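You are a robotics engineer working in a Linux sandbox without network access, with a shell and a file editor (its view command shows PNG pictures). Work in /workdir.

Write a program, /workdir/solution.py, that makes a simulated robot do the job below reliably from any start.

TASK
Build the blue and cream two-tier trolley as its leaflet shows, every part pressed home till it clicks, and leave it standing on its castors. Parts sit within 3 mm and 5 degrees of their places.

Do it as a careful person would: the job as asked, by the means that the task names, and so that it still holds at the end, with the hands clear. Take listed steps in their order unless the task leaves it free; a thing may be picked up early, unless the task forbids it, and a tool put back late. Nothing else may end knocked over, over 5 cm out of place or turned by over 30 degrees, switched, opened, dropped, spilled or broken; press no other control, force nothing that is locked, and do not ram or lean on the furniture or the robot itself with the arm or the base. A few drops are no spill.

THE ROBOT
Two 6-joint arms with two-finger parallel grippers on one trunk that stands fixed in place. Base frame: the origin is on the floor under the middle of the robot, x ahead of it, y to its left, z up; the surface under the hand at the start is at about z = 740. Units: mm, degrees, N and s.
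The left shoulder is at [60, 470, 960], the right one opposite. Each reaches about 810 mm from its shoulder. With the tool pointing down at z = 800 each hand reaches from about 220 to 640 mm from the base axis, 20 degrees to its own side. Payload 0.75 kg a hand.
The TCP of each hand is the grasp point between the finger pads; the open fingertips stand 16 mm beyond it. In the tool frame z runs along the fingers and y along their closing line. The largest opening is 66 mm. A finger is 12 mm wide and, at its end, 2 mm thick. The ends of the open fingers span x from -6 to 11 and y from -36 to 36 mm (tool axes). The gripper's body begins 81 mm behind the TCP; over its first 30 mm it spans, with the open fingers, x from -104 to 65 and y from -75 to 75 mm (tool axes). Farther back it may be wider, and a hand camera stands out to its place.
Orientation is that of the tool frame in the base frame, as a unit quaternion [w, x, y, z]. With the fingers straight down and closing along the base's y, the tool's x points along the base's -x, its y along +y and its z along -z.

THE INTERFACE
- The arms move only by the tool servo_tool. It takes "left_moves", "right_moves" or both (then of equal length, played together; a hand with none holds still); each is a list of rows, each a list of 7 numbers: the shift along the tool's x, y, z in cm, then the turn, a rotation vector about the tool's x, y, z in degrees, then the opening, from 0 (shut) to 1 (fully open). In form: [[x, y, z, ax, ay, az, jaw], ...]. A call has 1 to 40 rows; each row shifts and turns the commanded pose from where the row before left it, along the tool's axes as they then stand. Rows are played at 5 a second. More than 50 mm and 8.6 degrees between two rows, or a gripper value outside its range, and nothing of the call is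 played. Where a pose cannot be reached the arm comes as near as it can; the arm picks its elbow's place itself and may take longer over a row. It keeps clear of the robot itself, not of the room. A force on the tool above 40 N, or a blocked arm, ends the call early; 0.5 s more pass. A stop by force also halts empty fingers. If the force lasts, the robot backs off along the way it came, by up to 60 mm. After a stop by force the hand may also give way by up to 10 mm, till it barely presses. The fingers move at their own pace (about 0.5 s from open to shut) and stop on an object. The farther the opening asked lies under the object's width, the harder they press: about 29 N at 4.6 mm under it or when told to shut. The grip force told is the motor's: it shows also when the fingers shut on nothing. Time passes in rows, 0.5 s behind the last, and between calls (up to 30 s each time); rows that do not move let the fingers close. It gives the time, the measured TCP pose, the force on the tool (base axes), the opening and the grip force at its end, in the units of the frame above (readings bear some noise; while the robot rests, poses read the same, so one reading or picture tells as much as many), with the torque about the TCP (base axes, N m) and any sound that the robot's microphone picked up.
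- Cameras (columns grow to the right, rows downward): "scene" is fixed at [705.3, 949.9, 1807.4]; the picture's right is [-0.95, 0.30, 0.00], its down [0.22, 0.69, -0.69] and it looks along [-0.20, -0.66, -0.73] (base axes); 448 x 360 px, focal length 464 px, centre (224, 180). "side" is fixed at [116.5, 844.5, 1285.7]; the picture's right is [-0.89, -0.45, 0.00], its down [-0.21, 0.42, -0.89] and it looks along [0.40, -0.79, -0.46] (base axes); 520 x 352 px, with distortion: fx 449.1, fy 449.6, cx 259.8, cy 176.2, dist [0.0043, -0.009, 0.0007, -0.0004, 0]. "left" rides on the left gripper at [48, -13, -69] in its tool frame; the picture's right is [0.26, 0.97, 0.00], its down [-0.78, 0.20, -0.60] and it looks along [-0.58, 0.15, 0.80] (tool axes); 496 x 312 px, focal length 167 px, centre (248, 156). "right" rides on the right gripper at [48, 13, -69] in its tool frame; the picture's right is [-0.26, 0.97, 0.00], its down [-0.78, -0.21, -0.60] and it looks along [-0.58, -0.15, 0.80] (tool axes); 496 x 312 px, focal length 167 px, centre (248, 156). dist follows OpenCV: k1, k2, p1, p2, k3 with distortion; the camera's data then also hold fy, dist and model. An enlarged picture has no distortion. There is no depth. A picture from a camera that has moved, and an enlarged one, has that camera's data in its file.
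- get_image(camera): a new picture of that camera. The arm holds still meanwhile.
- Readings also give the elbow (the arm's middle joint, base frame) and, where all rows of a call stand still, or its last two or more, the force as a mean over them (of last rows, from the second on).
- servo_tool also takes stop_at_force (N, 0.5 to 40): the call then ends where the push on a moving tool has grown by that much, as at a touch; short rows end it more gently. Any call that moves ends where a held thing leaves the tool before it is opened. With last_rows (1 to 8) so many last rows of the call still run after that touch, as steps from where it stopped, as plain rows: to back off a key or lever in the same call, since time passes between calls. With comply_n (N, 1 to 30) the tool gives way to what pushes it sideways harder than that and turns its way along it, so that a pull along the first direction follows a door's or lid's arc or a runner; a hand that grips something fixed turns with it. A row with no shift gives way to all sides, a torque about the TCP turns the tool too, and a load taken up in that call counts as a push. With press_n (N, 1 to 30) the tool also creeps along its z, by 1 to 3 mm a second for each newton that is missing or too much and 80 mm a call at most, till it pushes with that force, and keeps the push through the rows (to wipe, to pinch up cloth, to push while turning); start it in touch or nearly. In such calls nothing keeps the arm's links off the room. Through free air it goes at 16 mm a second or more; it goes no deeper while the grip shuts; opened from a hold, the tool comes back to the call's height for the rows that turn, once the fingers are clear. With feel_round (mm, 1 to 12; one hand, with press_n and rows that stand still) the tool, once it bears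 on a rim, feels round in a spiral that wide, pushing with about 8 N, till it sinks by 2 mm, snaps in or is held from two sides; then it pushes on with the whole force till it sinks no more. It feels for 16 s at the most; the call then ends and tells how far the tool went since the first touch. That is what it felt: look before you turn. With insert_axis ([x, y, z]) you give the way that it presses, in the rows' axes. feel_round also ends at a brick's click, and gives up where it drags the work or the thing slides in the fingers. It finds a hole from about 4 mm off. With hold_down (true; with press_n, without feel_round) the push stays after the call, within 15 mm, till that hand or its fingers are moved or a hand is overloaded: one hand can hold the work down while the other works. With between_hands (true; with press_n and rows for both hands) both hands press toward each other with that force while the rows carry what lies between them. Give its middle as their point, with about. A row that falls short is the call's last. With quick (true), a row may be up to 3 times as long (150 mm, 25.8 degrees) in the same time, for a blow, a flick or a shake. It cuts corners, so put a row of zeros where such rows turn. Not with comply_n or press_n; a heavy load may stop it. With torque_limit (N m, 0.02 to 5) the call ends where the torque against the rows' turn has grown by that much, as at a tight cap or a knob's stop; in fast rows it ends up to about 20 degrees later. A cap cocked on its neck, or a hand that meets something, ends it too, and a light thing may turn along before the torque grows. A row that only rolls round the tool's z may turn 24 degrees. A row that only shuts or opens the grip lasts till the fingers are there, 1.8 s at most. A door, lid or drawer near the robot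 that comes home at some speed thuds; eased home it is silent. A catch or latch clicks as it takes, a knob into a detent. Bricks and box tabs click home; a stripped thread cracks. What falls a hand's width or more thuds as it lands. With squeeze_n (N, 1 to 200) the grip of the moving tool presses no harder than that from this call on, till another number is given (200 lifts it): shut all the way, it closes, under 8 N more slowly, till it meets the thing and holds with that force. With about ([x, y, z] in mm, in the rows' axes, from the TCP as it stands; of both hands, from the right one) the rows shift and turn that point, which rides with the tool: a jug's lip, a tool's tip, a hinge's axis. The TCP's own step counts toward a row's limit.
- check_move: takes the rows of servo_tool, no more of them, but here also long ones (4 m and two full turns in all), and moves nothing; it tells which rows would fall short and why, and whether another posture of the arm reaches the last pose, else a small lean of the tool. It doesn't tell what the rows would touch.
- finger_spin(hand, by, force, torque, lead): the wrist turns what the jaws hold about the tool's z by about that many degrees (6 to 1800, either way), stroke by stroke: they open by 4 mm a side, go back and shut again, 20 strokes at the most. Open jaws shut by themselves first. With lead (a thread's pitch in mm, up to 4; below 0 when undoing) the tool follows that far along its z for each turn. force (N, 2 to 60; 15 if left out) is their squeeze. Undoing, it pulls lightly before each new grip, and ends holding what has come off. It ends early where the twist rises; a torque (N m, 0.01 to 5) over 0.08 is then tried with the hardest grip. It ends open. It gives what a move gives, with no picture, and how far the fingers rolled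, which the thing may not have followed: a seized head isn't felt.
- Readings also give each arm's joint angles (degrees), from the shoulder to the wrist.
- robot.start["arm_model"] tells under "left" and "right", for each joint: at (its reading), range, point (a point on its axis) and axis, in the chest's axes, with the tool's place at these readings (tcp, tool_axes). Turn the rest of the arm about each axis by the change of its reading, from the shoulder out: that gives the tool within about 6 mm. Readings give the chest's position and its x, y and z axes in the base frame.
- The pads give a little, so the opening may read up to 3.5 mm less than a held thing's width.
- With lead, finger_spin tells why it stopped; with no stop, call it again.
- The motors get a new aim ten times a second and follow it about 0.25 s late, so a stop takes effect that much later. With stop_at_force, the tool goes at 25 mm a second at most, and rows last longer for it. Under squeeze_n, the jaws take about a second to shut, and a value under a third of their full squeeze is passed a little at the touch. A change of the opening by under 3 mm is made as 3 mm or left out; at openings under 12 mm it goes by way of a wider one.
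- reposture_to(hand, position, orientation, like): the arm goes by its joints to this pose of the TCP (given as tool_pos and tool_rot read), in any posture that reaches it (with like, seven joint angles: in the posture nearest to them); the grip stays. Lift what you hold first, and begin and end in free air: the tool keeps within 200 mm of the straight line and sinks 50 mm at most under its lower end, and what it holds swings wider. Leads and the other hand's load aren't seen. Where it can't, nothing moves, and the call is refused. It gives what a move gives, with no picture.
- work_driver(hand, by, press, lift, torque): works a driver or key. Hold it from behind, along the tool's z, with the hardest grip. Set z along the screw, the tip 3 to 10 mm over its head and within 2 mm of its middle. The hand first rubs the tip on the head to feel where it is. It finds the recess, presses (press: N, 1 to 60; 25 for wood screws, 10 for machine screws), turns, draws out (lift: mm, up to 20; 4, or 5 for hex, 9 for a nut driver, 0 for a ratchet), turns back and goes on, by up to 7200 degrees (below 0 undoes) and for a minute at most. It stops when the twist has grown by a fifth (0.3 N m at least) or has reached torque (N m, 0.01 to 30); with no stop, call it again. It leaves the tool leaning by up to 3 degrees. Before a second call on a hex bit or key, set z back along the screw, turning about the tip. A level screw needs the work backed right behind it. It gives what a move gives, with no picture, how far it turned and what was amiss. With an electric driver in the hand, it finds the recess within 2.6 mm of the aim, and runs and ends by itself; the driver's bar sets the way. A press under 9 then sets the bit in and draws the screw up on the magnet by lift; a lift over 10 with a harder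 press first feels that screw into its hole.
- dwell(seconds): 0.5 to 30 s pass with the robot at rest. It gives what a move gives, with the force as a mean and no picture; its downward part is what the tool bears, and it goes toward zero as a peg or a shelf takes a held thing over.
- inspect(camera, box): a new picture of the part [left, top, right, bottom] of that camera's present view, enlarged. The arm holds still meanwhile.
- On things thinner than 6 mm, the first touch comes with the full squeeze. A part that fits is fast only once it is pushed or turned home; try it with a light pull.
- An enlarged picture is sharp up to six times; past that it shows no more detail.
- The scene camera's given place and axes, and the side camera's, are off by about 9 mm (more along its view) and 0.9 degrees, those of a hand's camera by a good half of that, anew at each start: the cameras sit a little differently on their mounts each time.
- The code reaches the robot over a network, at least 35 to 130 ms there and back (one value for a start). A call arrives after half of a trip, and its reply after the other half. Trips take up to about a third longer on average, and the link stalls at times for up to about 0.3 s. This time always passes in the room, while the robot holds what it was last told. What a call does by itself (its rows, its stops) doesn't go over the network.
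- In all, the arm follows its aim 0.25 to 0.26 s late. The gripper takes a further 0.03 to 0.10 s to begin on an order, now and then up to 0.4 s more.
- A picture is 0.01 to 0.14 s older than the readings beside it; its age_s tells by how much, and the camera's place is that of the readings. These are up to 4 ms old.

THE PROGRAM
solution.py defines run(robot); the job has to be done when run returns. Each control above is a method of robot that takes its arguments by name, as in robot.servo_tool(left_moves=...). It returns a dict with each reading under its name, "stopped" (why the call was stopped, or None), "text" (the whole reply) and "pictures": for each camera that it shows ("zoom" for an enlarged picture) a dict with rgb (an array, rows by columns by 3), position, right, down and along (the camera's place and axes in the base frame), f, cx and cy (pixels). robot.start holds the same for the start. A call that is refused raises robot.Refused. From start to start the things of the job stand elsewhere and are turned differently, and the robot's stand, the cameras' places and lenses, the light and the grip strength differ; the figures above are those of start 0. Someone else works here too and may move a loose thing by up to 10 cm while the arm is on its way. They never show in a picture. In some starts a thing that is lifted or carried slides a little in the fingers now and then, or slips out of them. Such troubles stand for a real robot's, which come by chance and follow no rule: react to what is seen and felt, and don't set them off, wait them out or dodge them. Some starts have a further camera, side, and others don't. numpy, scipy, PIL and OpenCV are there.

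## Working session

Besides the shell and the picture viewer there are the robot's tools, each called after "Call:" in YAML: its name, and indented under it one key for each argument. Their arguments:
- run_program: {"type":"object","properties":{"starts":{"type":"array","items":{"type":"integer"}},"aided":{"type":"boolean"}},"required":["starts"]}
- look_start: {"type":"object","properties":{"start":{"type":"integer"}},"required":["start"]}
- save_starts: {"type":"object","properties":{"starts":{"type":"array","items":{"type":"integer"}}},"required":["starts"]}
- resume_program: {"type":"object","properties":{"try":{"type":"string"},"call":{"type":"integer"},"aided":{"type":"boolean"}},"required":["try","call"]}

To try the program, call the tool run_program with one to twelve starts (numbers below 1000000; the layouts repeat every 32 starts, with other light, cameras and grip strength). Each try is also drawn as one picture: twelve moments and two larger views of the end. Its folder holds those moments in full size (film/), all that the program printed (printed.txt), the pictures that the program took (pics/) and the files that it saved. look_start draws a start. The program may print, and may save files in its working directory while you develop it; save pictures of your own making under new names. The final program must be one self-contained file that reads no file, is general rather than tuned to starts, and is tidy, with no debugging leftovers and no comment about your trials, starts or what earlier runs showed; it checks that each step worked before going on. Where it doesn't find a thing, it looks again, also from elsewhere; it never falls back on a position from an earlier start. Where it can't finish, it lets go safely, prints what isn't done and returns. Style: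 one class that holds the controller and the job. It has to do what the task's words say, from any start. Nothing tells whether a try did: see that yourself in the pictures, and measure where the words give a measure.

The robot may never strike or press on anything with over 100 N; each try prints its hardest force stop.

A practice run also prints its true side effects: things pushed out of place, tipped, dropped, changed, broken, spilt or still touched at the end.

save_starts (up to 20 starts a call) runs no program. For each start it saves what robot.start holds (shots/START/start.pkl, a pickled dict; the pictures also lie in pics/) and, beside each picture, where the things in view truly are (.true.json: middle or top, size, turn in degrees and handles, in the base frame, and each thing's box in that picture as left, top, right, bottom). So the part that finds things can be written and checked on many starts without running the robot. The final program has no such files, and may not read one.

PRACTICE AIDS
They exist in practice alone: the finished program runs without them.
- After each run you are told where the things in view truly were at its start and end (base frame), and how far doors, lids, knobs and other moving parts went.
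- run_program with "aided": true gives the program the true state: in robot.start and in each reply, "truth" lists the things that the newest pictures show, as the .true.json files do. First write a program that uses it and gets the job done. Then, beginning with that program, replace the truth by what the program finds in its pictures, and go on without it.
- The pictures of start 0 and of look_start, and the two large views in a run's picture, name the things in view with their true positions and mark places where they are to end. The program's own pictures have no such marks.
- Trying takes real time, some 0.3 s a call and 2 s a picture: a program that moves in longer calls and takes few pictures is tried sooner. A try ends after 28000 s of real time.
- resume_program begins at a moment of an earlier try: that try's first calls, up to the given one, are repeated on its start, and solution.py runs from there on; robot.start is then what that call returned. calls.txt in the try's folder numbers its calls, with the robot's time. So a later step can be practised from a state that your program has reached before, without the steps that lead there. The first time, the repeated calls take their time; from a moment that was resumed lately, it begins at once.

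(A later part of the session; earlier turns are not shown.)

```bash
cd /workdir; cat src/10_math.py src/20_pattern.py
```

```text
"""Builds the two-tier trolley: castors, turn over, tubes, upper tray, end caps.

Lengths are in mm, angles in degrees and forces in N; a pose is a 4 x 4 matrix.
The arms calibrate themselves on the pinwheel pattern of the blue tray, and all
places are measured in the frame that results, with the table top at TABLE.
"""
from itertools import product
from types import SimpleNamespace as Record

import cv2
import numpy as np
from scipy.spatial import cKDTree
from scipy.spatial.transform import Rotation

X, Y, Z = np.eye(3)
HANDS = ("left", "right")
SIDE = {"left": 1, "right": -1}
OTHER = {"left": "right", "right": "left"}
TABLE = 740.0


# ---------------------------------------------------------------- geometry

def rot(vector):
    return Rotation.from_rotvec(np.asarray(vector, float), degrees=True).as_matrix()


def rotvec(R):
    return Rotation.from_matrix(R).as_rotvec(degrees=True)


def about(axis, angle):
    """Rotation matrices about coordinate axis 0, 1 or 2."""
    angle = np.radians(angle)
    R = np.zeros(np.shape(angle) + (3, 3))
    i, j = (axis + 1) % 3, (axis + 2) % 3
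    R[..., axis, axis] = 1
    R[..., i, i] = R[..., j, j] = np.cos(angle)
    R[..., j, i] = np.sin(angle)
    R[..., i, j] = -np.sin(angle)
    return R


def norm(v):
    return np.linalg.norm(v, axis=-1)


def unit(v):
    return np.asarray(v, float) / norm(v)[..., None]


def heading(v):
    return np.degrees(np.arctan2(v[..., 1], v[..., 0]))


def frame(R=np.eye(3), p=(0, 0, 0)):
    R, p = np.asarray(R, float), np.asarray(p, float)
    T = np.zeros(np.broadcast_shapes(R.shape[:-2], p.shape[:-1]) + (4, 4))
    T[..., :3, :3], T[..., :3, 3], T[..., 3, 3] = R, p, 1
    return T


def shift(p):
    return frame(p=p)


def turn(axis, angle):
    return frame(about(axis, angle))


def twist(x):
    return frame(rot(x[:3]), x[3:6])


def inv(T):
    R = np.swapaxes(T[..., :3, :3], -1, -2)
    return frame(R, -(R @ T[..., :3, 3:])[..., 0])


def place(T, points):
    """Points given in the axes of T (one pose or many), in the outer axes."""
    points = np.asarray(points, float)
    origin = T[..., None, :3, 3] if points.ndim > 1 else T[..., :3, 3]
    return points @ np.swapaxes(T[..., :3, :3], -1, -2) + origin


def between(A, B, n):
    """n poses on the straight way from A (left out) to B."""
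    s = np.arange(1, n + 1)[:, None] / n
    R = rot(s * rotvec(B[:3, :3] @ A[:3, :3].T)) @ A[:3, :3]
    return frame(R, A[:3, 3] + s * (B[:3, 3] - A[:3, 3]))


def squared(R):
    u, _, vt = np.linalg.svd(R)
    return u @ vt


def flat(xy, z=0.0):
    return np.c_[xy, np.full(len(xy), z)]


def grid(*values):
    """The columns of all combinations of the values."""
    return np.array(list(product(*values)), float).T


def box(T, size):
    return Record(T=T, half=np.array(size, float) / 2)


def box_distance(solid, points):
    d = np.abs((points - solid.T[:3, 3]) @ solid.T[:3, :3]) - solid.half
    return norm(np.maximum(d, 0)) + np.minimum(d.max(-1), 0)


def fit(residual, x, weights, scales, step=0.02):
    """Robust Gauss-Newton fit with a prior that pulls x to zero."""
    x, weights = np.array(x, float), np.asarray(weights, float)
    for scale in scales:
        r = residual(x)
        J = np.array([residual(x + d) - r for d in step * np.eye(len(x))]) / step
        Jw = J / (1 + (r / scale) ** 2) ** 2
        x -= np.linalg.solve(Jw @ J.T + np.diag(weights ** 2 + 1e-3), Jw @ r + weights ** 2 * x)
    return x


# ---------------------------------------------------------------- the arms

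UPPER_ARM, FOREARM, HAND = np.array([59.55, 0, 300]), 300.0, 199.75
JOINT_RANGE = np.array([[-172, 172], [-100, 67], [28, 172], [-168, 168], [-100, 121], [-168, 168]])
JOINT_SIGN = {"left": np.array([-1, 1, 1, -1, 1, -1]), "right": np.ones(6)}
SAG = np.array([0, 0.158, 0.17, 1.3, 1.1, 0])            # degrees per N m of own weight
GIVE = np.array([1.33, 0.21, 0.23, 3.0, 1.3, 3.0])       # degrees per N m of load
FRICTION = np.array([0.22, 0.25, 0.27, 0.1, 0.07, 0.26])  # degrees by which a joint trails,
DRAG = np.array([0, 0.064, 0.055, 0, 0, 0])               # and how many more per N m
STILL = np.array([0.015, 0.015, 0.025, 0.03, 0.02, 0.1])  # steps too small to turn a joint round for
OPENING = 66.0
PLATFORM = (410, 2000, 1690)  # what the arms stand on, as a box round the origin
IMAGE_SIZE = np.array([496, 312])


def chain(q):
    """Elbow, wrist and tool pose from the shoulder, for joint angles q."""
    base = about(2, q[..., 0])
    elbow = base @ about(1, q[..., 1]) @ UPPER_ARM
    forearm = base @ about(1, q[..., 1] + q[..., 2])
    wrist = elbow + FOREARM * forearm[..., 2]
    R = forearm @ about(2, q[..., 3]) @ about(1, q[..., 4]) @ about(2, q[..., 5])
    return elbow, wrist, frame(R, wrist + HAND * R[..., 2])


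def unchain(T, flip):
    """Joint angles for tool poses T (nan out of reach); flip is the sign of the wrist's bend."""
    R = T[..., :3, :3]
    wrist = T[..., :3, 3] - HAND * R[..., 2]
    upper, far = norm(UPPER_ARM), norm(wrist)
    crank = np.degrees(np.arctan2(UPPER_ARM[0], UPPER_ARM[2]))
    with np.errstate(invalid="ignore"):
        bend = np.arccos((far ** 2 - upper ** 2 - FOREARM ** 2) / (2 * upper * FOREARM))
        rise = np.arccos((far ** 2 + upper ** 2 - FOREARM ** 2) / (2 * upper * far))
    q1 = heading(wrist)
    q2 = np.degrees(np.arctan2(norm(wrist[..., :2]), wrist[..., 2]) - rise) - crank
    q3 = np.degrees(bend) + crank
    M = np.swapaxes(about(2, q1) @ about(1, q2 + q3), -1, -2) @ R
    q4 = heading(flip * M[..., :2, 2])
    q5 = np.degrees(np.arctan2(flip * norm(M[..., :2, 2]), M[..., 2, 2]))
    q6 = np.degrees(np.arctan2(flip * M[..., 2, 1], -flip * M[..., 2, 0]))
    return np.stack([q1, q2, q3, q4, q5, q6], -1)


def allowed(q):
    return ((q > JOINT_RANGE[:, 0]) & (q < JOINT_RANGE[:, 1])).all(-1)


def strain(q):
    """A cost for postures near full stretch, near a joint's end or with a straight wrist."""
    ends = np.minimum(q - JOINT_RANGE[:, 0], JOINT_RANGE[:, 1] - q)
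    bend = np.abs(q[..., 4])
    cost = 30 * (np.clip(1 - ends / [20, 20, 36, 20, 20, 20], 0, 1) ** 2).sum(-1) + 40 * np.clip(2 - bend / 18, 0, 2) ** 2
    return np.where(allowed(q) & (bend > 13), cost + 0.08 * np.abs(q[..., 3]), np.inf)


def weight_torque(q):
    """What the arm's own weight asks of each joint, in N m."""
    elbow, wrist, T = chain(q)
    pitch = about(2, q[..., 0])[..., 1]
    bend = (about(2, q[..., 0]) @ about(1, q[..., 1] + q[..., 2]) @ about(2, q[..., 3]))[..., 1]
    hand = 53 * T[..., :3, 2]
    forearm = hand + 1.2 * (wrist - elbow)
    moments = [0 * hand, forearm + 2.01 * elbow, forearm, hand, hand, 0 * hand]
    axes = [pitch, pitch, pitch, unit(wrist - elbow), bend, bend]
    return np.stack([9.81e-3 * (np.cross(Z, m) * a).sum(-1) for m, a in zip(moments, axes)], -1)


def jacobian(q, point):
    """How a point of the tool moves with each joint, in mm per degree."""
    p = place(chain(q + np.r_[np.zeros((1, 6)), 0.01 * np.eye(6)])[2], point)
    return (p[1:] - p[0]).T / 0.01


def torques(q, point, force):
    """What the joints must add, in N m, for a point of the tool to exert a force."""
    return np.degrees(force @ jacobian(q, point)) / 1000


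def command_for(q, sense, load=0):
    """What the joints must be told so that, moving in that sense, they reach q and exert a load."""
    weight = weight_torque(q)
    return q - SAG * weight + GIVE * load + sense * (FRICTION + DRAG * np.abs(load - weight))


def camera_mount(hand):
    s = SIDE[hand]
    axes = [[0.2565 * s, 0.9665, 0], [-0.776, 0.205 * s, -0.5965], [-0.576, 0.1543 * s, 0.8025]]
    return frame(squared(np.array(axes).T), [48, -13.3 * s, -69.5])


def pointing(yaw, tilt, roll=0):
    """Tool axes: fingers down, then tilted toward the heading yaw, then rolled about themselves."""
    return about(2, yaw) @ about(1, -np.asarray(tilt)) @ np.diag([-1.0, 1, -1]) @ about(2, roll)


def hand_spheres(hand, opening):
    """Spheres (x, y, z, radius) that cover the gripper, with a margin that grows from the tips."""
    spheres = []
    for z, side in product((15, 11, 6, 0, -8, -18, -30, -44, -60), (1, -1)):
        radius = np.interp(z, [-60, -30, 0, 15], [13, 10.5, 3.2, 1.2])
        low, high = np.interp(z, [-60, -30, 15], [-24, -18, -2.5]), np.interp(z, [-60, -30, 15], [31, 20, 9.5])
        y = side * (opening / 2 + radius + 0.05 * (16 - z))
        for x in np.linspace(low + radius, high - radius, 3):
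            spheres.append([x, y, z, radius + 0.04 * (15 - z)])
    spheres += [[x, y, -96, 29] for x, y in product((-13, 13), (-54, -27, 0, 27, 54))]
    spheres += [[50, y - 13 * SIDE[hand], -82, 24] for y in (-10, 10)]
    spheres += [[-55, 0, -114, 33], [-84, 0, -118, 33], [0, 0, -135, 40], [0, 0, -170, 40]]
    return np.array(spheres)


# ---------------------------------------------------------------- the trays
# A tray's frame lies in the middle of its underside: x along it, z toward its rim.

TRAY = np.array([298.0, 177.0, 34.0])
FLOOR = 2.5  # where the pattern seems to lie when it is seen from the open side
SOCKETS = np.array([[x, y, 0] for x, y in product((140.3, -140.3), (79.6, -79.6))])
WALLS = np.array([147.8, 87.3])
CASTOR_HEIGHT = 35.1
PITCH = np.array([33.84, 30.82])
PETALS = 9.15 * about(2, 32.5 + 90 * np.arange(4))[:, :2, 0]
CELLS = np.array(list(product(range(-8, 16), range(-8, 13), range(4))))
LATTICE = (CELLS[:, :2] - [3.5, 2]) * PITCH + PETALS[CELLS[:, 2]]
LATTICE_TREE = cKDTree(LATTICE)


def punched(i, j):
    """Whether the floor has a pinwheel in cell (i, j)."""
    return (i >= 0) & (i < 8) & (j >= 0) & (j < 5) & ~((j == 2) & ((i == 3) | (i == 4)))


def tray_box(T):
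    return box(T @ shift(Z * TRAY[2] / 2), TRAY)


def project(view, points):
    p = place(inv(view.T), points)
    return view.centre + view.f * p[..., :2] / np.maximum(p[..., 2:], 1)


def onto(view, plane, pixels):
    """Where the pixels' rays meet the plane z = 0 of a frame, in that frame."""
    T = inv(plane) @ view.T
    rays = flat((pixels - view.centre) / view.f, 1) @ T[:3, :3].T
    return (T[:3, 3] - rays * (T[2, 3] / rays[:, 2:]))[:, :2]


def rectify(view, plane, extent, scale):
    """The picture as it lies on a plane, within +-extent, and where it covers the plane."""
    u, v = np.meshgrid(*(np.arange(-e, e, 1 / scale, dtype=np.float32) for e in extent))
    T = (inv(view.T) @ plane).astype(np.float32)
    x, y, z = (T[i, 0] * u + T[i, 1] * v + T[i, 3] for i in range(3))
    u, v = (np.float32(c - 0.5) + np.float32(view.f) * a / np.maximum(z, 1) for c, a in zip(view.centre, (x, y)))
    height, width = view.rgb.shape[:2]
    seen = (z > 20) & (u > 0) & (u < width - 1) & (v > 0) & (v < height - 1)
    image = cv2.remap(view.rgb, np.clip(u, -1, width), np.clip(v, -1, height), cv2.INTER_LINEAR,
                      borderMode=cv2.BORDER_REPLICATE)
    return image.astype(np.float32), seen


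def refine_plane(view, plane, points, pixels):
    K = np.array([[view.f, 0, view.centre[0]], [0, view.f, view.centre[1]], [0, 0, 1]])
    T = inv(view.T) @ plane
    r, t = cv2.solvePnPRefineLM(flat(points), np.ascontiguousarray(pixels), K, None,
                                cv2.Rodrigues(T[:3, :3])[0], T[:3, 3:].copy())
    return view.T @ frame(cv2.Rodrigues(r)[0], t.ravel())


def petal_spots(view, plane, extent=(230, 230), scale=1.5):
    """The middles of petal-sized dark spots, on the plane."""
    image, seen = rectify(view, plane, extent, scale)
    light = cv2.GaussianBlur(image[..., 2], (0, 0), 0.7)
    ground = cv2.morphologyEx(light, cv2.MORPH_CLOSE, np.ones((int(11 * scale) | 1,) * 2))
    dark = (light < 0.78 * (ground + 1)) | ~seen
    _, _, stats, middles = cv2.connectedComponentsWithStats(dark.astype(np.uint8), connectivity=4)
    area = stats[:, 4] / scale ** 2
    return middles[(area > 22) & (area < 100) & (stats[:, 2:4].max(1) < 17 * scale)] / scale - extent


def seed_lattice(spots, tree, seed):
    """Lays the lattice on the spots round one of them: (pose in the plane, spots, lattice points)."""
    near = np.array(tree.query_ball_point(spots[seed], 42))
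    offsets = (spots[near] - spots[seed]) @ [1, 1j]
    best, least = None, np.inf
    for neighbour, petal, way in product(tree.query(spots[seed], 3)[1][1:], (0, 1), (1, -1)):
        home = LATTICE[(CELLS == [3, 2, petal]).all(1)][0]
        spin = (PETALS[(petal + way) % 4] - PETALS[petal]) @ [1, 1j] / ((spots[neighbour] - spots[seed]) @ [1, 1j])
        turned = offsets * spin / abs(spin)
        miss, index = LATTICE_TREE.query(np.c_[turned.real, turned.imag] + home)
        if (miss < 5).sum() < 8:
            continue
        affine = np.linalg.lstsq(flat(spots[near][miss < 5], 1), LATTICE[index[miss < 5]], rcond=None)[0]
        miss, index = LATTICE_TREE.query(flat(spots[near], 1) @ affine)
        cost = np.minimum(miss, 3).mean() + 8 * np.abs(np.linalg.svd(affine[:2])[1] - 1).sum()
        if cost < least and (miss < 3).sum() >= 8:
            pose = shift([*spots[seed], 0]) @ turn(2, -np.degrees(np.angle(spin))) @ shift([*-home, 0])
            best, least = (pose, near[miss < 3], index[miss < 3]), cost
    return best


def find_pattern(view, guess):
    """The pose of a tray's pattern near the plane of guess, or None."""
    spots = petal_spots(view, guess)
    if len(spots) < 20:
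        return None
    pixels, tree = project(view, place(guess, flat(spots))), cKDTree(spots)
    regular = np.abs(tree.query(spots, 3)[0][:, 1:] - 13).max(1) < 2.5
    crowd = regular * np.array([len(near) for near in tree.query_ball_point(spots, 36)])
    used, cells, pose = np.zeros(len(spots), bool), None, None
    for seed in np.argsort(-crowd)[:10]:
        start = None if used[seed] or used.mean() > 0.7 else seed_lattice(spots, tree, seed)
        if start is None:
            continue
        T = refine_plane(view, guess @ start[0], LATTICE[start[2]], pixels[start[1]])
        for radius, tolerance in ((60, 3), (90, 3), (140, 2.5), (400, 2.5), (400, 1.3)):
            miss, index = LATTICE_TREE.query(onto(view, T, pixels))
            good = (miss < tolerance) & (norm(spots - spots[seed]) < radius)
            if good.sum() < 8:
                break
            T = refine_plane(view, T, LATTICE[index[good]], pixels[good])
        if good.sum() > max(used.sum(), 19):
            used, cells, pose = good, index[good], T
    if pose is None:
        return None
    (i, j), expected = CELLS[cells, :2].T, place(inv(pose), guess[:3, 3])[:2]
    ranking = sorted(((punched(i - a, j - b).sum() - norm(PITCH * [a, b] - expected) / 25, a, b)
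                      for a, b in product(range(-5, 6), range(-4, 5))), reverse=True)
    score, a, b = ranking[0]
    inside = punched(i - a, j - b)
    points, pixels = LATTICE[cells[inside]] - PITCH * [a, b], pixels[used][inside]
    pose = refine_plane(view, pose @ shift([*PITCH * [a, b], 0]), points, pixels)
    if pose[:3, 0] @ guess[:3, 0] < 0:
        pose, points = pose @ turn(2, 180), -points
    return Record(T=pose, points=points, pixels=pixels, view=view, lead=score - ranking[1][0])
```

```bash
cd /workdir; cat src/30_parts.py
```

```text
def level(T, height):
    """The pose of a tray that lies flat at that height, either way up."""
    return frame(about(2, heading(T[:3, 0])) @ about(0, 180 * (T[2, 2] < 0)), [*T[:2, 3], height])


# ---------------------------------------------------------------- the small parts
# A part's frame lies at the end that goes into a socket, z along the part. A castor's wheel
# trails toward x and turns about y. Shapes are lists of convex pieces.

def lathe(*profile, arc=(0, 345), n=24):
    circle = about(2, np.linspace(*arc, n))[:, :2, 0]
    return np.vstack([flat(radius * circle, z) for radius, z in profile])


AXLE = np.array([8.5, 0, 36.3])
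WHEEL = frame(np.c_[X, Z, -Y], AXLE)
TUBE_LENGTH, TUBE_PITCH, TUBE_REST_HEIGHT = 180.0, 45.0, 22.0
END_FOR_END = shift(Z * TUBE_LENGTH) @ turn(0, 180)
SHAPES = {
    "castor": [lathe((5.4, 0), (6.2, 1.2), (6.2, 15)), lathe((7.85, 15), (7.85, 18)), lathe((6.9, 18), (6.9, 32)),
               place(WHEEL, lathe((13, -11.9), (13.8, -11), (13.8, 11), (13, 11.9))),
               place(WHEEL, lathe((16.1, -10.5), (16.1, 10.5), arc=(-177, -10), n=12))],
    "cap": [lathe((5.4, 0), (6.2, 1.2), (6.2, 9)), lathe((9.1, 9), (9.1, 17.5), (7, 22))],
    "tube": [lathe((6.2, 0), (6.2, TUBE_LENGTH))]}
MIDDLE = {"castor": np.array([5, 0, 28.0]), "cap": np.array([0, 0, 14.0]), "tube": Z * TUBE_LENGTH / 2}
RESTS = {  # the ways in which a part comes to lie
    "castor": [about(1, pitch) for pitch in (59, -91, 0, 15, 35)] + [about(0, 90), about(0, -90)],
    "cap": [about(1, 90), np.eye(3), about(1, 180)]}
BLOCKS = {"cap strip": (50, (200, 44, 14)), "castor block": (60, (236, 56, 22))}  # hole pitch, size
TRAY_BLUE = np.array([0.70, 1, 1.22])
FINGER = ((18, -4, 11, 4), (-30, -20, 21, 24), (-50, -26, 33, 31), (-75, -32, 33, 38))  # z, x range, thickness
CALIBRATION_VIEWS = (  # yaw, tilt and roll of the left tool, and the camera's distance
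    (0, 0, 0, 230), (10, 25, -30, 260), (-30, 30, 40, 210), (-45, 45, 0, 300), (-50, 80, 25, 260),
    (-85, 70, -50, 250), (-80, 25, 20, 200), (-140, 10, 0, 240), (-100, -15, 0, 170), (-60, 0, 60, 280),
    (-40, 15, -70, 170), (-10, 50, 60, 220))


def part_box(kind, T):
    points = np.vstack(SHAPES[kind])
    return box(T @ shift((points.min(0) + points.max(0)) / 2), np.ptp(points, axis=0) - 2)


def corners(solid, margin=0):
    return place(solid.T, grid((1, -1), (1, -1), (1, -1)).T * (solid.half + margin))


def paint(image, pixels, value=1):
    """Fills the convex hull of the pixels."""
    hull = cv2.convexHull(np.round((np.clip(pixels, -4000, 4000) - 0.5) * 8).astype(np.int32))
    cv2.fillConvexPoly(image, hull, value, shift=3)


def hues(rgb, blur=0.8):
    """Red over green and green over blue, as logarithms, and the brightness."""
    light = np.log(cv2.GaussianBlur(rgb.astype(np.float32), (0, 0), blur) + 4)
    return light[..., 0] - light[..., 1], light[..., 1] - light[..., 2], np.exp(light[..., 1])


def blueness(rgb):
    """From -1 on wood, paper and cream plastic to 1 on blue plastic."""
    red, green, _ = hues(rgb)
    return np.clip(-(red + green + 0.12) / 0.12, -1, 1)


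def partness(rgb):
    """Like blueness, but it takes in the castors' dark grey hubs and cuts edges in their middle."""
    r, g, b = cv2.split(cv2.GaussianBlur(rgb.astype(np.float32), (0, 0), 0.9))
    share = np.interp(r, [60, 110], [0.82, 1.05]).astype(np.float32)
    return np.clip((b - share * r - 2) / (0.1 * r + 4), -1, 1)


def creamness(rgb, wood=0.115):
    """From -1 on wood and blue plastic to 1 on cream plastic."""
    red, green, _ = hues(rgb)
    return np.clip(np.minimum((wood - red) / 0.06, (green - 0.07) / 0.06), -1, 1)


def bar(length, width, yaw, reach, at=(0, 0)):
    """A square picture, reach pixels from middle to edge, of a turned rectangle."""
    u, v = np.meshgrid(*[np.arange(-reach, reach + 1)] * 2)
    p = np.stack([u, v], -1) @ about(2, yaw)[:2, :2] - at
    return np.clip(np.array([length, width]) / 2 + 0.5 - np.abs(p), 0, 1).prod(-1).astype(np.float32)


def best_turns(image, kernel, yaws):
    """The best response of a turned kernel at each pixel, and the yaw that gives it."""
    responses = np.array([cv2.filter2D(image, -1, kernel(yaw), borderType=cv2.BORDER_CONSTANT) for yaw in yaws])
    return responses.max(0), np.asarray(yaws)[responses.argmax(0)]


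def edge_points(evidence, covered):
    """Points, finer than a pixel, where the evidence changes its sign."""
    contours, _ = cv2.findContours((evidence > 0).astype(np.uint8), cv2.RETR_LIST, cv2.CHAIN_APPROX_NONE)
    u, v = np.vstack([c[::3, 0] for c in contours if len(c) > 60] + [np.zeros((0, 2), int)]).T
    blocked = cv2.dilate(np.pad(covered[1:-1, 1:-1], 1, constant_values=True).astype(np.uint8), np.ones((7, 7)))
    u, v = u[blocked[v, u] == 0], v[blocked[v, u] == 0]
    slope = np.c_[cv2.Sobel(evidence, -1, 1, 0)[v, u], cv2.Sobel(evidence, -1, 0, 1)[v, u]] / 8
    steep = norm(slope)[:, None] + 1e-6
    return np.c_[u, v] + 0.5 - slope / steep * np.clip(evidence[v, u, None] / steep, 0, 1)


def outline_distance(view, T, shape, pixels):
    """How far the pixels lie outside the outline of a shape, in mm at the shape."""
    distances = []
    for piece in shape:
        hull = cv2.convexHull(project(view, place(T, piece)).astype(np.float32))[:, 0].astype(float)
        edges = np.roll(hull, -1, 0) - hull
        long = norm(edges) > 0.05
        normals = unit(edges[long]) @ [[0, -1], [1, 0]]
        distances.append((pixels @ normals.T - (hull[long] * normals).sum(1)).max(1))
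    return np.min(distances, 0) * place(inv(view.T), place(T, shape[-1].mean(0)))[2] / view.f


def fit_outline(views, T, kind, prior, reach=(3, 2, 1.2, 0.8)):
    """Moves a part, from T, until its outline lies on the edges in the views.

    The prior weighs turns about and shifts along the part's own axes.
    """
    def pose(x):
        return T @ shift(MIDDLE[kind]) @ twist(x) @ shift(-MIDDLE[kind])

    x = np.zeros(6)
    for limit in reach:
        near = [v.edges[np.abs(outline_distance(v, pose(x), SHAPES[kind], v.edges)) < 1.5 * limit] for v in views]
        x = fit(lambda x: np.concatenate([outline_distance(v, pose(x), SHAPES[kind], p) for v, p in zip(views, near)]),
                x, prior, [limit, limit], step=0.05)
    return pose(x)


def agreement(views, T, kind):
    """The mean evidence inside the outline of a part, over the views."""
    total, area = 0.0, 1.0
    for view in views:
        inside = np.zeros(view.evidence.shape, np.uint8)
        for piece in SHAPES[kind]:
            paint(inside, project(view, place(T, piece)))
        total += view.evidence[(inside > 0) & ~view.covered].sum()
        area += ((inside > 0) & ~view.covered).sum()
    return total / area


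def contour(view, T, kind):
    """Points of a part, in its own axes, that make its outline in a view, and the outline's normals there."""
    points, normals = [], []
    for piece in SHAPES[kind]:
        ends = piece[cv2.convexHull(project(view, place(T, piece)).astype(np.float32), returnPoints=False)[:, 0]]
        for a, b in zip(ends, np.roll(ends, -1, 0)):
            points += list(np.linspace(a, b, int(norm(b - a) / 2) + 1, endpoint=False))
            normal = unit(np.diff(project(view, place(T, [a, b])), axis=0)[0]) @ [[0, -1], [1, 0]]
            normals += [normal] * (len(points) - len(normals))
    pixels = project(view, place(T, points))
    u, v = np.clip(pixels, 0, np.array(view.covered.shape[::-1]) - 1).astype(int).T
    seen = (outline_distance(view, T, SHAPES[kind], pixels) > -0.2) & ~view.covered[v, u] & (norm(pixels - np.c_[u, v]) < 2)
    return np.array(points)[seen], np.array(normals)[seen]


def contrast(view, T, kind, poses, blur):
    """For each of the poses, which lie near T: how sharply the picture changes across the part's outline."""
    points, normals = contour(view, T, kind)
    sigma = blur * view.f / norm(T[:3, 3] - view.T[:3, 3])
    image = cv2.GaussianBlur(np.log(view.rgb + 10, dtype=np.float32), (0, 0), sigma) * np.float32(sigma / 8)
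    pixels = (project(view, place(poses, points)) - 0.5).astype(np.float32)
    dx, dy = (cv2.remap(cv2.Sobel(image, -1, *way), pixels, None, cv2.INTER_LINEAR) for way in ((1, 0), (0, 1)))
    across, along = (norm(dx * n[:, :1] + dy * n[:, 1:]) for n in (normals, normals @ [[0, -1], [1, 0]]))
    return np.maximum(across - 1.5 * along, 0) / (across + 0.04)


def track(views, T, kind):
    """Finds a part that may have slid or pivoted from T, in its x-z plane; with a score from 0 to 1."""
    for blur, step, counts in ((0.7, 1, (11, 0, 11, 2)), (0.4, 0.5, (3, 3, 3, 2)), (0.25, 0.2, (2, 2, 2, 2))):
        x, y, z, pivot = step * grid(*(range(-n, n + 1) for n in counts))
        poses = T @ frame(about(1, 3 * pivot), np.c_[x, y, z])
        score = np.hstack([contrast(view, T, kind, poses, blur) for view in views]).mean(1)
        best = np.argmax(score - (x ** 2 + z ** 2 + 4 * pivot ** 2 + 20 * y ** 2) / 4000)
        T = poses[best]
    return T, score[best]


def match_part(views, kind, point, floor):
    """The resting pose near a point whose outline covers most evidence, and how much that is in mm²."""
    plane, reach, play = shift([*point[:2], floor + 12]), 48, 24
    maps = []
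    for view in views:
        evidence = Record(**{**vars(view), "rgb": np.where(view.covered, 0, view.evidence).astype(np.float32)})
        image, seen = rectify(evidence, plane, (reach + play, reach + play), 1)
        maps.append(image * seen)
    best = (-np.inf, None)
    for rest, yaw in product(RESTS[kind], range(0, 360, 10)):
        if kind == "cap" and abs(rest[2, 2]) > 0.9 and yaw:
            continue
        T = frame(about(2, yaw) @ rest) @ shift(-MIDDLE[kind])
        T = shift([*point[:2], floor - place(T, np.vstack(SHAPES[kind]))[:, 2].min()]) @ T
        score = 0
        for view, image in zip(views, maps):
            shadow, eye = np.zeros((2 * reach, 2 * reach), np.float32), view.T[:3, 3] - plane[:3, 3]
            for piece in SHAPES[kind]:
                rays = place(T, piece) - view.T[:3, 3]
                paint(shadow, (eye - rays * eye[2] / rays[:, 2:])[:, :2] + reach + 0.5)
            score = score + cv2.matchTemplate(image, shadow, cv2.TM_CCORR) / len(views)
        _, top, _, at = cv2.minMaxLoc(score)
        if top > best[0]:
            best = (top, shift([at[0] - play, at[1] - play, 0]) @ T)
    return best


# ---------------------------------------------------------------- ways to hold things

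PAD = np.array([3.5, 0, 16])  # the middle of the fingertips' edge, in the tool's axes
HOLDS = {  # the opening for each hold, and the widths that it may read
    "wheel": (36, 19.5, 25), "stem": (24, 9, 16), "hood": (50, 26, 34), "cap": (27, 14.5, 19.5), "tube": (26, 9, 14),
    "wall": (24, 0.7, 5), "lump": (33, 9, 28)}
SEAT = {"castor": 15, "cap": 9, "tube": 16}
FIRM_HOOK = np.array([  # a peg's way into a socket: ahead, up, its lean, and the force
    [-4, 9, 16, 0], [-4, 4, 16, 0], [-4, 1, 16, 1], [-4, -0.5, 16, 3], [-1, -1, 16, 4], [2, -1.5, 16, 4],
    [5, -2, 16, 4], [7, -2, 16, 4], [7, -2.5, 12, 4], [6, -3, 8, 4], [5, -4, 4, 4], [4, -5, 0, 4], [3, -7, 0, 4]])
LIGHT_HOOK = np.array([  # the same for a trolley that rolls away
    [-3, 10, 24, 0], [-3, 6, 24, 0], [-3, 3, 24, 0], [-3, 0.5, 24, 0], [-2, -1, 24, 0], [0, -1.5, 24, 0],
    [2, -2, 24, 0], [3, -2, 24, 0], [3, -3, 19, 0], [3, -4, 14, 0], [2.5, -5, 9, 0], [2, -6, 4, 0], [1.5, -8, 0, 0]])
TRAY_LANDING = np.array([[1.5, -6.5, 3, 0], [1, -7, 2, 0], [0.5, -7.5, 1, 0], [0, -8, 0, 0], [0, -11, 0, 0]])
TUBE_TOP = TRAY[2] - SEAT["tube"] + TUBE_LENGTH  # above the blue tray's underside
STOREY = TUBE_TOP - 15
FITTED = {  # the tray that takes each kind of part, and the height and size of a box round the fitted part
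    "castor": ("blue", -18, [44, 44, 35]), "tube": ("blue", 105, [16, 16, 182]), "cap": ("cream", 40, [18, 18, 13])}
HOOKS = {"castor": FIRM_HOOK, "tube": LIGHT_HOOK, "cap": LIGHT_HOOK}
PUSHES = ((9, 0, 0), (16, 0, 0), (22, 0, 0), (27, 0, 0), (25, 4, 0), (25, 0, 4), (25, -4, 0), (25, 0, -4), (31, 0, 0))


def upright(across, origin):
    """The frame with z up whose y lies along a level direction."""
    return frame(about(2, heading(across) - 90), origin)


def fingers(pitch, flip, tips):
    """The tool pitched about y, with the middle of its fingertips at a point."""
    return frame(about(1, pitch) @ pointing(flip, 0), tips) @ shift(-PAD)


def slope(T):
    return np.degrees(np.arcsin(T[2, 2]))


def tube_grips(along, pitch, flip, depth):
    """Tool poses, in a tube's axes, that come from its x side and lean toward its upper end."""
    return shift(np.multiply.outer(along, Z)) @ turn(1, 90) @ fingers(-pitch, flip, -depth * Z)


def grasps(hold, T):
    """Tool poses that take a lying castor or cap by a hold, their costs, and the part's pose in the tool.

    A castor that is held by its wheel swings freely; its pose is then that of its axle, with z along the tool.
    """
    if hold == "wheel":
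        pitch, flip, yaw, roll = grid(range(-50, 51, 10), (0, 180), (0, -12, 12, -24, 24), (0, -8, 8, -16, 16))
        grip = fingers(0, flip, -10 * Z)
        poses = upright(T[:3, 1], place(T, AXLE)) @ turn(2, yaw) @ turn(0, roll) @ turn(1, pitch) @ grip
        return poses, np.abs(yaw) + 1.5 * np.abs(roll) + pitch ** 2 / 80, inv(grip)
    if hold == "tube":
        end, along, pitch, flip, roll = grid((0, 1), (50, 57, 64, 75), (0, 10, 20, 30), (0, 180), (0, -15, 15))
        lying = upright(np.cross(Z, T[:3, 2]), T[:3, 3]) @ turn(1, 90 - slope(T)) @ turn(2, 180)
        depth = min(place(T, MIDDLE["tube"])[2] - TABLE - 4, 9)
        grips = tube_grips(along, pitch, flip, depth)
        poses = lying @ np.array([np.eye(4), END_FOR_END])[end.astype(int)] @ turn(2, roll) @ grips
        return poses, along / 2 + np.abs(roll) - pitch, inv(grips)
    if hold == "lump":
        yaw, pitch, flip, roll = grid(range(-90, 90, 10), range(-50, 51, 5), (0, 180), (0, -10, 10))
        lying = upright(np.cross(Z, T[:3, 2]), place(T, MIDDLE["cap"]))
        poses = lying @ turn(2, yaw) @ turn(0, roll) @ fingers(pitch, flip, -np.outer(7 - np.abs(pitch) / 12 - np.abs(roll) / 4, Z))
        cost = 60 + 30 * np.abs(np.sin(np.radians(2 * yaw))) + np.abs(yaw) / 6 + np.abs(pitch) / 3 + 2 * np.abs(roll)
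        return poses, cost, inv(poses) @ lying @ turn(1, 90) @ shift(-MIDDLE["cap"])
    pitch, flip, yaw, roll = grid(range(-45, 51, 5), (0, 180), (0, -6, 6), (0, -6, 6))
    lean, tilt = np.radians(pitch + slope(T)), np.radians(pitch)
    if hold == "stem":
        along = 13.5 - 6.5 / np.cos(lean) - 4.8 * np.maximum(np.tan(lean), 0)
        cost = np.where(np.abs(pitch + slope(T) + 5) < 21, (pitch + slope(T)) ** 2 / 20, np.inf)
    else:
        along, cost = 10.7 + 6 * np.cos(tilt), 0 * pitch
    points = place(T, np.outer(along, Z))
    depth = np.minimum(points[:, 2] - TABLE - 1.2 - 6 * np.abs(np.sin(tilt)) - np.abs(roll) / 4, 6)
    sideways = -depth * np.tan(tilt) * (hold == "stem")
    grip = fingers(pitch, flip, np.c_[sideways, 0 * depth, -depth])
    poses = upright(np.cross(Z, T[:3, 2]), points) @ turn(2, yaw) @ turn(0, roll) @ grip
    cost = cost + 2 * np.abs(yaw) + 2 * np.abs(roll) + np.where(depth < 1.5, np.inf, 0)
    return poses, cost, inv(grip) @ turn(1, 90 - slope(T)) @ shift(-np.outer(along, Z))


def wall_grips(x, y, pitch, flip):
    """Tool poses, in a tray's axes, that pinch the wall at (x, y) from the open side."""
    return frame(about(2, np.where(np.abs(y) < WALLS[1], 90, 0)), np.stack([x, y, 0 * x], -1)) @ fingers(pitch, flip, Z * 12)


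HOOD_GRIPS = np.array([shift([8.3, 0, 30]) @ turn(0, lean) @ turn(2, flip) @ fingers(0, 0, -Z * 7)
                       for lean, flip in product((0, 15, -15, 30, -30), (90, -90))])


def approach(poses, back=(55, 20, 0)):
    """Ways that lead along the tool to the poses."""
    return poses[..., None, :, :] @ shift(-np.outer(back, Z))
```

```bash
cd /workdir; cat src/50_control.py
```

```text
class TrolleyBuilder:
    """The controller of both arms and the job."""

    def __init__(self, robot):
        self.robot, self.reading = robot, robot.start
        self.arms = {hand: Record(
            shoulder=np.add(robot.start["arm_model"][hand]["point"][1], robot.start["chest position"]),
            offsets=np.zeros(6), base=np.eye(4), eye=camera_mount(hand), command=None, sense=np.ones(6),
            opening=OPENING, hold=None, inside=None, load=np.zeros((0, 4)),
            gain=np.ones(3, np.float32)) for hand in HANDS}
        self.focal = robot.start["pictures"]["left"]["f"]
        self.solids, self.trays, self.parts = {"platform": box(np.eye(4), PLATFORM)}, {}, {}
        self.fitted = {kind: set() for kind in SHAPES}
        for hand, arm in self.arms.items():
            arm.base = shift(arm.shoulder)
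            self.solids[hand] = box(shift(arm.shoulder - 100 * Z), [200, 200, 260])
        self.snaps, self.stacked, self.site, self.spots = 0, False, None, None
        self.random = np.random.default_rng(0)

    # ------------------------------------------------------------ readings and kinematics

    def call(self, control, **arguments):
        self.reading = getattr(self.robot, control)(**arguments)
        for line in self.reading["text"].splitlines():
            if line.startswith("heard"):
                self.snaps += line.count("snap") + line.count("click")
        return not self.reading["stopped"]

    def joints(self, hand):
        """The joint readings, sharpened by the finer reading of the tool's place."""
        q = np.delete(self.reading[hand + "_joint angles"], 2) * JOINT_SIGN[hand]
        miss = self.reading[hand + "_tool_pos"] - self.arms[hand].shoulder - chain(q)[2][:3, 3]
        return q + np.linalg.pinv(jacobian(q, np.zeros(3)), 1e-2) @ miss

    def forward(self, hand, q):
        arm = self.arms[hand]
        return arm.base @ chain(q + arm.offsets)[2]

    def pose(self, hand):
        return self.forward(hand, self.joints(hand))

    def width(self, hand):
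        return self.reading[hand + "_grip_width"]

    def inverse(self, hand, T, near=None):
        """Joint angles for tool poses, with the wrist nearest to a posture; nan where there are none."""
        arm = self.arms[hand]
        near = self.joints(hand) if near is None else near
        both = np.array([unchain(inv(arm.base) @ T, flip) - arm.offsets for flip in (1, -1)])
        both[~allowed(both)] = np.nan
        way = np.nan_to_num(np.abs(both - near).sum(-1), nan=np.inf)
        return np.where((way[0] <= way[1])[..., None], both[0], both[1])

    # ------------------------------------------------------------ room

    def body(self, hand, q, opening=None, load=None):
        """Centres and radii of the spheres that cover the forearm, the hand and its load."""
        arm = self.arms[hand]
        spheres = np.r_[hand_spheres(hand, self.width(hand) if opening is None else opening),
                        arm.load if load is None else load]
        elbow, wrist, T = chain(q + arm.offsets)
        along = np.linspace(0, 1, 7)[:, None]
        forearm = place(arm.base, wrist[..., None, :] * (1 - along) + elbow[..., None, :] * along)
        return (np.concatenate([place(arm.base @ T, spheres[:, :3]), forearm], -2),
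                np.r_[spheres[:, 3], np.full(7, 45)])

    def room(self, hand, q, opening=None, load=None, ignore=()):
        """The gap that each posture leaves to the table, the things on it and the other arm."""
        gap = np.full(len(q), -np.inf)
        valid = ~np.isnan(q).any(-1)
        if not valid.any():
            return gap
        centres, radii = self.body(hand, q[valid], opening, load)
        least = np.full(centres.shape[:2], 100.0) if "table" in ignore else centres[..., 2] - TABLE + 3
        low, high = centres.min(0), centres.max(0)
        for name, solid in self.solids.items():
            close = box_distance(solid, (low + high) / 2) - norm(high - low) / 2 - radii < 30
            if name not in ignore and close.any():
                least[:, close] = np.minimum(least[:, close], box_distance(solid, centres[:, close]))
        if "arm" not in ignore:
            others, sizes = self.body(OTHER[hand], self.joints(OTHER[hand]))
            apart, index = cKDTree(others).query(centres[:, ::3], distance_upper_bound=150)
            least[:, ::3] = np.minimum(least[:, ::3], apart - np.r_[sizes, 0][index] - 25)
        gap[valid] = np.minimum((least - radii).min(-1), 30)
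        return gap

    def way_room(self, hand, a, b, margin):
        """Whether the straight way between two postures is free; its ends may be tighter."""
        steps = int(np.abs((b - a) * [3, 3, 2, 1, 1, 0.7]).max() / 4) + 3
        gap = self.room(hand, np.linspace(a, b, steps))
        ramp = np.arange(steps) * 2.0
        return (gap >= np.minimum(margin, np.minimum(gap[0] + ramp, gap[-1] + ramp[::-1]) - 2)).all()

    def detours(self, hand, q, margin):
        """Postures in free air that the arm can go to straight from q."""
        T = self.forward(hand, q)
        x, y, z, back = grid((0, -50), (0, 70 * SIDE[hand]), (0, 50, 140), (0, 90))[:, 1:]
        moves = frame(p=np.c_[x, y, z]) @ T @ shift(-np.outer(back, Z))
        options = np.r_[self.inverse(hand, moves, q), [self.home(hand)],
                        q + self.random.normal(size=(20, 6)) * [15, 15, 15, 20, 25, 20] - [0, 20, 0, 0, 0, 0]]
        options = options[allowed(options) & (np.abs(options[:, 4]) > 10) & (self.room(hand, options) > margin / 2)]
        return [via for via in options if self.way_room(hand, q, via, margin)]

    def route(self, hand, goal):
        """Postures that lead to the goal through free air; it grows ways from both ends until two of them meet."""
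        outward, inward, tried = [[self.joints(hand)]], [[goal]], set()
        for margin in np.repeat([12, 6, 2], 4):
            lengths = [np.array([norm(np.diff(way, axis=0)).sum() for way in ways]) for ways in (outward, inward)]
            gaps = norm(np.array([way[-1] for way in outward])[:, None] - [way[-1] for way in inward])
            order = zip(*np.unravel_index(np.argsort(np.add.outer(*lengths) + 1.2 * gaps, axis=None), gaps.shape))
            for a, b in [pair for pair in order if (*pair, margin) not in tried][:80]:
                tried.add((a, b, margin))
                if self.way_room(hand, outward[a][-1], inward[b][-1], margin):
                    return outward[a][1:] + inward[b][::-1]
            for ways in (outward, inward):
                way = ways[self.random.integers(len(ways))]
                ways += [way + [via] for via in self.detours(hand, way[-1], margin)]
        raise RuntimeError(f"no free way for the {hand} arm")

    def effort(self, hand, ways):
        """The strain of following each way, a row of tool poses, with the better bend of the wrist."""
        arm = self.arms[hand]
        return np.min([strain(unchain(inv(arm.base) @ ways, flip) - arm.offsets).max(-1) for flip in (1, -1)], 0)

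    def plan(self, hand, ways, cost=0, margin=0, **room):
        """The best of several ways, each a row of tool poses, that the arm can follow; or None."""
        arm = self.arms[hand]
        q = np.concatenate([unchain(inv(arm.base) @ ways, flip) - arm.offsets for flip in (1, -1)])
        cost = (np.tile(cost + np.zeros(len(ways)), 2) + strain(q).max(1)
                + 0.02 * np.abs(q[:, 0] - self.joints(hand)).sum(1))
        cost[np.isnan(cost) | (np.abs(q - np.roll(q, 1, 1))[:, 1:] > 50).any((1, 2))] = np.inf
        order, best = np.argsort(cost)[:np.isfinite(cost).sum()], None
        for some in np.array_split(order, len(order) * q.shape[1] // 150 + 1):
            if len(some) == 0 or (best and cost[some[0]] > best.cost):
                break
            gap = self.room(hand, q[some].reshape(-1, 6), **room).reshape(len(some), -1) - margin
            tight = 20 * np.exp(-np.abs(gap.min(1)) / 3) + 20 * np.exp(-np.abs(gap[:, 0]) / 5)
            total = np.where(gap.min(1) > 0, cost[some] + tight, np.inf)
            i = some[total.argmin()]
            if total.min() < (best.cost if best else np.inf):
                best = Record(hand=hand, index=i % len(ways), poses=ways[i % len(ways)], q=q[i], cost=total.min())
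        return best

    # ------------------------------------------------------------ motion

    @staticmethod
    def home(hand):
        return np.array([-15.0 * SIDE[hand], -25, 105, 0, 85, 0])

    def swing(self, hand, q):
        """Goes straight through joint space, and so learns again what the arm is commanded to."""
        arm = self.arms[hand]
        sense = np.tanh((q - self.joints(hand)) / 0.3)
        command = command_for(q, sense)
        T = chain(command)[2]
        done = self.call("reposture_to", hand=hand, position=(T[:3, 3] + arm.shoulder).tolist(),
                         orientation=np.roll(Rotation.from_matrix(T[:3, :3]).as_quat(), 1).tolist(),
                         like=np.insert(command * JOINT_SIGN[hand], 2, 0).tolist())
        arm.command, arm.sense = command if done else None, sense
        return done

    def travel(self, hand, goal):
        """Takes the hand through free air to a posture. False if something stopped it."""
        pending, refusals = self.route(hand, goal), 0
        while pending:
            try:
                if not self.swing(hand, pending[0]):
                    return False
                pending.pop(0)
            except self.robot.Refused:
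                refusals += 1
                if refusals > 6:
                    raise RuntimeError(f"the {hand} arm refuses its way")
                start = self.joints(hand)
                share = min((0.5, 0.35, 0.65), key=lambda s: abs(start[4] + s * (pending[0] - start)[4]) < 12)
                pending.insert(0, start + share * (pending[0] - start))
        return True

    def park(self, hand):
        if np.abs(self.joints(hand) - self.home(hand)).max() > 5:
            self.travel(hand, self.home(hand))

    def play(self, commands, **options):
        """Plays equally long lists of joint commands, each from the arm's present one. False if stopped."""
        q = np.array([[self.arms[hand].command, *commands[hand]] for hand in commands])
        needed = np.r_[True, (np.abs(np.diff(q, axis=1))[..., :3] > 0.1).any((0, 2))] | (np.arange(q.shape[1]) % 2 == 0)
        needed[-1] = True
        aims = chain(q[:, needed])[2]
        steps = inv(aims[:, :-1]) @ aims[:, 1:]
        turns = norm(rotvec(steps[..., :3, :3].reshape(-1, 3, 3))).reshape(steps.shape[:2])
        parts = np.maximum(turns / 5, norm(steps[..., :3, 3]) / 25).max(0).astype(int) + 1
        rows = {}
        for hand, moves in zip(commands, steps):
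            pieces = [np.r_[[np.eye(4)], between(np.eye(4), move, n)] for move, n in zip(moves, parts)]
            moves = np.concatenate([inv(p[:-1]) @ p[1:] for p in pieces] + [[np.eye(4)] * 2])
            rows[hand] = np.c_[moves[:, :3, 3] / 10, rotvec(moves[:, :3, :3]),
                               np.full(len(moves), self.arms[hand].opening / OPENING)].tolist()
        done = all(self.call("servo_tool", **{h + "_moves": rows[h][first:first + 40] for h in rows}, **options)
                   for first in range(0, parts.sum() + 2, 40))
        for hand in commands:
            self.arms[hand].command = commands[hand][-1] if done else None
        return done

    def follow(self, paths, forces=None, point=None, **options):
        """Takes one or both hands through equally long lists of poses. False if the call was stopped.

        With forces, a point of the tool exerts one of them at each pose. Wherever a joint turns
        round, a row of its own first takes up the joint's friction.
        """
        commands = {}
        for hand, poses in paths.items():
            arm, q = self.arms[hand], self.joints(hand)
            if arm.command is None:
                self.swing(hand, q)
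            last, drift = arm.command, np.clip(arm.command - command_for(q, arm.sense), -1.5, 1.5)
            commands[hand] = []
            for i, T in enumerate(poses):
                goal = min((unchain(inv(arm.base) @ T, flip) - arm.offsets for flip in (1, -1)),
                           key=lambda option: np.abs(option - q).sum())
                self.expect(not np.isnan(goal).any(), f"a pose is out of the {hand} arm's reach")
                sense = np.where(np.abs(goal - q) > STILL, np.sign(goal - q), arm.sense)
                load = 0 if forces is None else torques(goal + arm.offsets, point, forces[i])
                before, after = command_for(goal, arm.sense, load) + drift, command_for(goal, sense, load) + drift
                commands[hand] += [last + after - before, after]
                last, q, arm.sense = after, goal, sense
        return self.play(commands, **options)

    def glide(self, goals, step=10, **options):
        """Moves one or both hands along straight lines, by about step mm a row."""
        ways = [inv(self.pose(hand)) @ T for hand, T in goals.items()]
        n = int(max(max(norm(T[:3, 3]) / step, norm(rotvec(T[:3, :3])) / 4) for T in ways)) + 1
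        return self.follow({hand: between(self.pose(hand), T, n) for hand, T in goals.items()}, **options)

    def eased(self, hand, T, point, weights):
        """A pose that brings a point of the tool to its place at T, and spares the stiff joints a reversal.

        The weights tell how many mm a degree about each of the tool's axes is worth.
        """
        q = self.joints(hand)
        moves = inv(self.pose(hand)) @ np.r_[self.forward(hand, q + 0.01 * np.eye(6)), [T]]
        effects = np.c_[place(moves, point) - point, rotvec(moves[:, :3, :3]) * weights]
        options = []
        for free in product((1, 0), repeat=3):
            J = effects[:6].T / 0.01 * [*free, 1, 1, 1]
            change = np.linalg.solve(J.T @ J + 0.02 * np.eye(6), J.T @ effects[6])
            turned = (change * self.arms[hand].sense < -STILL)[:3]
            options.append((norm(J @ change - effects[6]) ** 2 + turned @ [0.4, 1.2, 1.2], change))
        return self.forward(hand, q + min(options, key=lambda option: option[0])[1])

    def creep(self, hand, poses, point, weights=0.6):
        """Takes a point of the tool through close poses, with a fresh reading before each."""
        return all(self.follow({hand: [self.eased(hand, T, point, weights)]}, comply_n=30) for T in poses)

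    def settle(self, hand, T, point=np.zeros(3), tolerance=0.4, weights=0.6):
        """Glides to a pose in free air and corrects what is left over. False if it doesn't get there."""
        def miss():
            left = inv(T) @ self.pose(hand)
            return np.hypot(norm(place(left, point) - point), weights / 2 * norm(rotvec(left[:3, :3])))

        if miss() > 4 and not self.glide({hand: T}, 6, comply_n=30):
            return False
        for _ in range(5):
            if not tolerance < miss() < 15 or not self.creep(hand, [T], point, weights):
                break
        return miss() < 5

    def grip(self, hands, opening, **options):
        """Opens or shuts the fingers of a hand, or of several, to an opening in mm."""
        hands = [hands] if hands in HANDS else hands
        for hand in hands:
            self.arms[hand].opening = opening
        self.call("servo_tool", **{h + "_moves": [[0] * 6 + [opening / OPENING]] * 2 for h in hands}, **options)

    # ------------------------------------------------------------ looking

    def picture(self, hand, target=None, size=None):
        """A picture from a hand; with a target, enlarged to take in size mm around it."""
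        self.call("dwell", seconds=0.5)
        q = self.joints(hand)
        T = self.forward(hand, q) @ self.arms[hand].eye
        if target is None:
            reply = self.robot.get_image(camera=hand)
        else:
            p = place(inv(T), target)
            half = IMAGE_SIZE / 2 * np.clip(size * self.focal / p[2] / IMAGE_SIZE[1], 1 / 6, 1)
            middle = np.clip(IMAGE_SIZE / 2 + self.focal * p[:2] / p[2], half, IMAGE_SIZE - half)
            reply = self.robot.inspect(camera=hand, box=[int(v) for v in (*middle - half, *middle + half)])
        shot = reply["pictures"][hand if target is None else "zoom"]
        return Record(rgb=shot["rgb"] * self.arms[hand].gain, f=shot["f"], centre=np.array([shot["cx"], shot["cy"]]),
                      T=T, q=q, hand=hand, fingers=[(self.pose(each), self.width(each)) for each in HANDS])

    def covered(self, view, names=()):
        """The pixels that show a finger or one of the named solids."""
        mask = np.zeros(view.rgb.shape[:2], np.uint8)
        for (tool, opening), side, sections in product(view.fingers, (1, -1), zip(FINGER, FINGER[1:])):
            points = place(tool, [[x, side * (opening / 2 + y), z] for z, *span, thick in sections
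                                  for x, y in product(span, (-1, thick))])
            if place(inv(view.T), points)[:, 2].max() > 40:
                paint(mask, project(view, points))
        for name in set(names) & set(self.solids):
            ends = corners(self.solids[name], 1)
            points = (ends[:, None, None] + (ends[:, None] - ends[:, None, None]) * np.linspace(0, 1, 12)[:, None])
            points = points.reshape(-1, 3)
            points = points[place(inv(view.T), points)[:, 2] > 40]
            if len(points):
                paint(mask, project(view, points))
        return mask > 0

    def hidden(self, hand, eyes, target, ignore=()):
        """Whether a solid or the other hand stands between each eye and the target."""
        way = unit(eyes - target)[:, None] * np.arange(10, 150, 5)[:, None] + target
        centres, radii = self.body(OTHER[hand], self.joints(OTHER[hand]), load=np.zeros((0, 4)))
        blocked = (norm(way[:, :, None] - centres) < radii).any((1, 2))
        for name, solid in self.solids.items():
            if name not in ignore:
                blocked |= (box_distance(solid, way) < 4).any(1)
        return blocked

    def viewpoint(self, hand, target, distance, direction=Z, ignore=(), avoid=()):
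        """A free posture whose camera sees the target from about that direction and distance."""
        arm = self.arms[hand]
        bearing = heading(target - arm.shoulder)
        yaw, tilt, roll, far = grid(range(-90, 91, 30), (-30, -15, 0, 15, 30, 45, 60), (-60, -30, 0, 30, 60),
                                    (1, 1.3, 1.7))
        R = pointing(bearing + yaw, tilt, roll)
        sight = R @ unit([-0.25, 0.08 * SIDE[hand], 0.97])
        eyes = target - sight * (distance * far)[:, None]
        q = self.inverse(hand, frame(R, eyes - R @ arm.eye[:3, 3]))
        cost = (np.degrees(np.arccos(np.clip(-sight @ unit(direction), -1, 1))) + 50 * (far - 1)
                + 0.04 * np.abs(q - self.joints(hand)).sum(1) + 0.08 * np.abs(q[:, 3]) + 200 * (np.abs(q[:, 4]) < 15))
        for view in avoid:
            cost += 90 * np.clip(1 - norm(unit(view.T[:3, 3] - target) + sight) / 0.65, 0, 1)
        order = np.argsort(cost)[:np.isfinite(cost).sum()]
        for some in np.array_split(order, len(order) // 40 + 1):
            good = some[(self.room(hand, q[some]) > 20) & ~self.hidden(hand, eyes[some], target, ignore)]
            if len(good):
                return q[good[0]]
        return None

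    def look(self, hand, target, distance, size=None, **wishes):
        """Goes to a viewpoint and takes a picture there; None if there is none."""
        q = self.viewpoint(hand, np.asarray(target, float), distance, **wishes)
        if q is None:
            return None
        self.travel(hand, q)
        return self.picture(hand, target if size else None, size)
```

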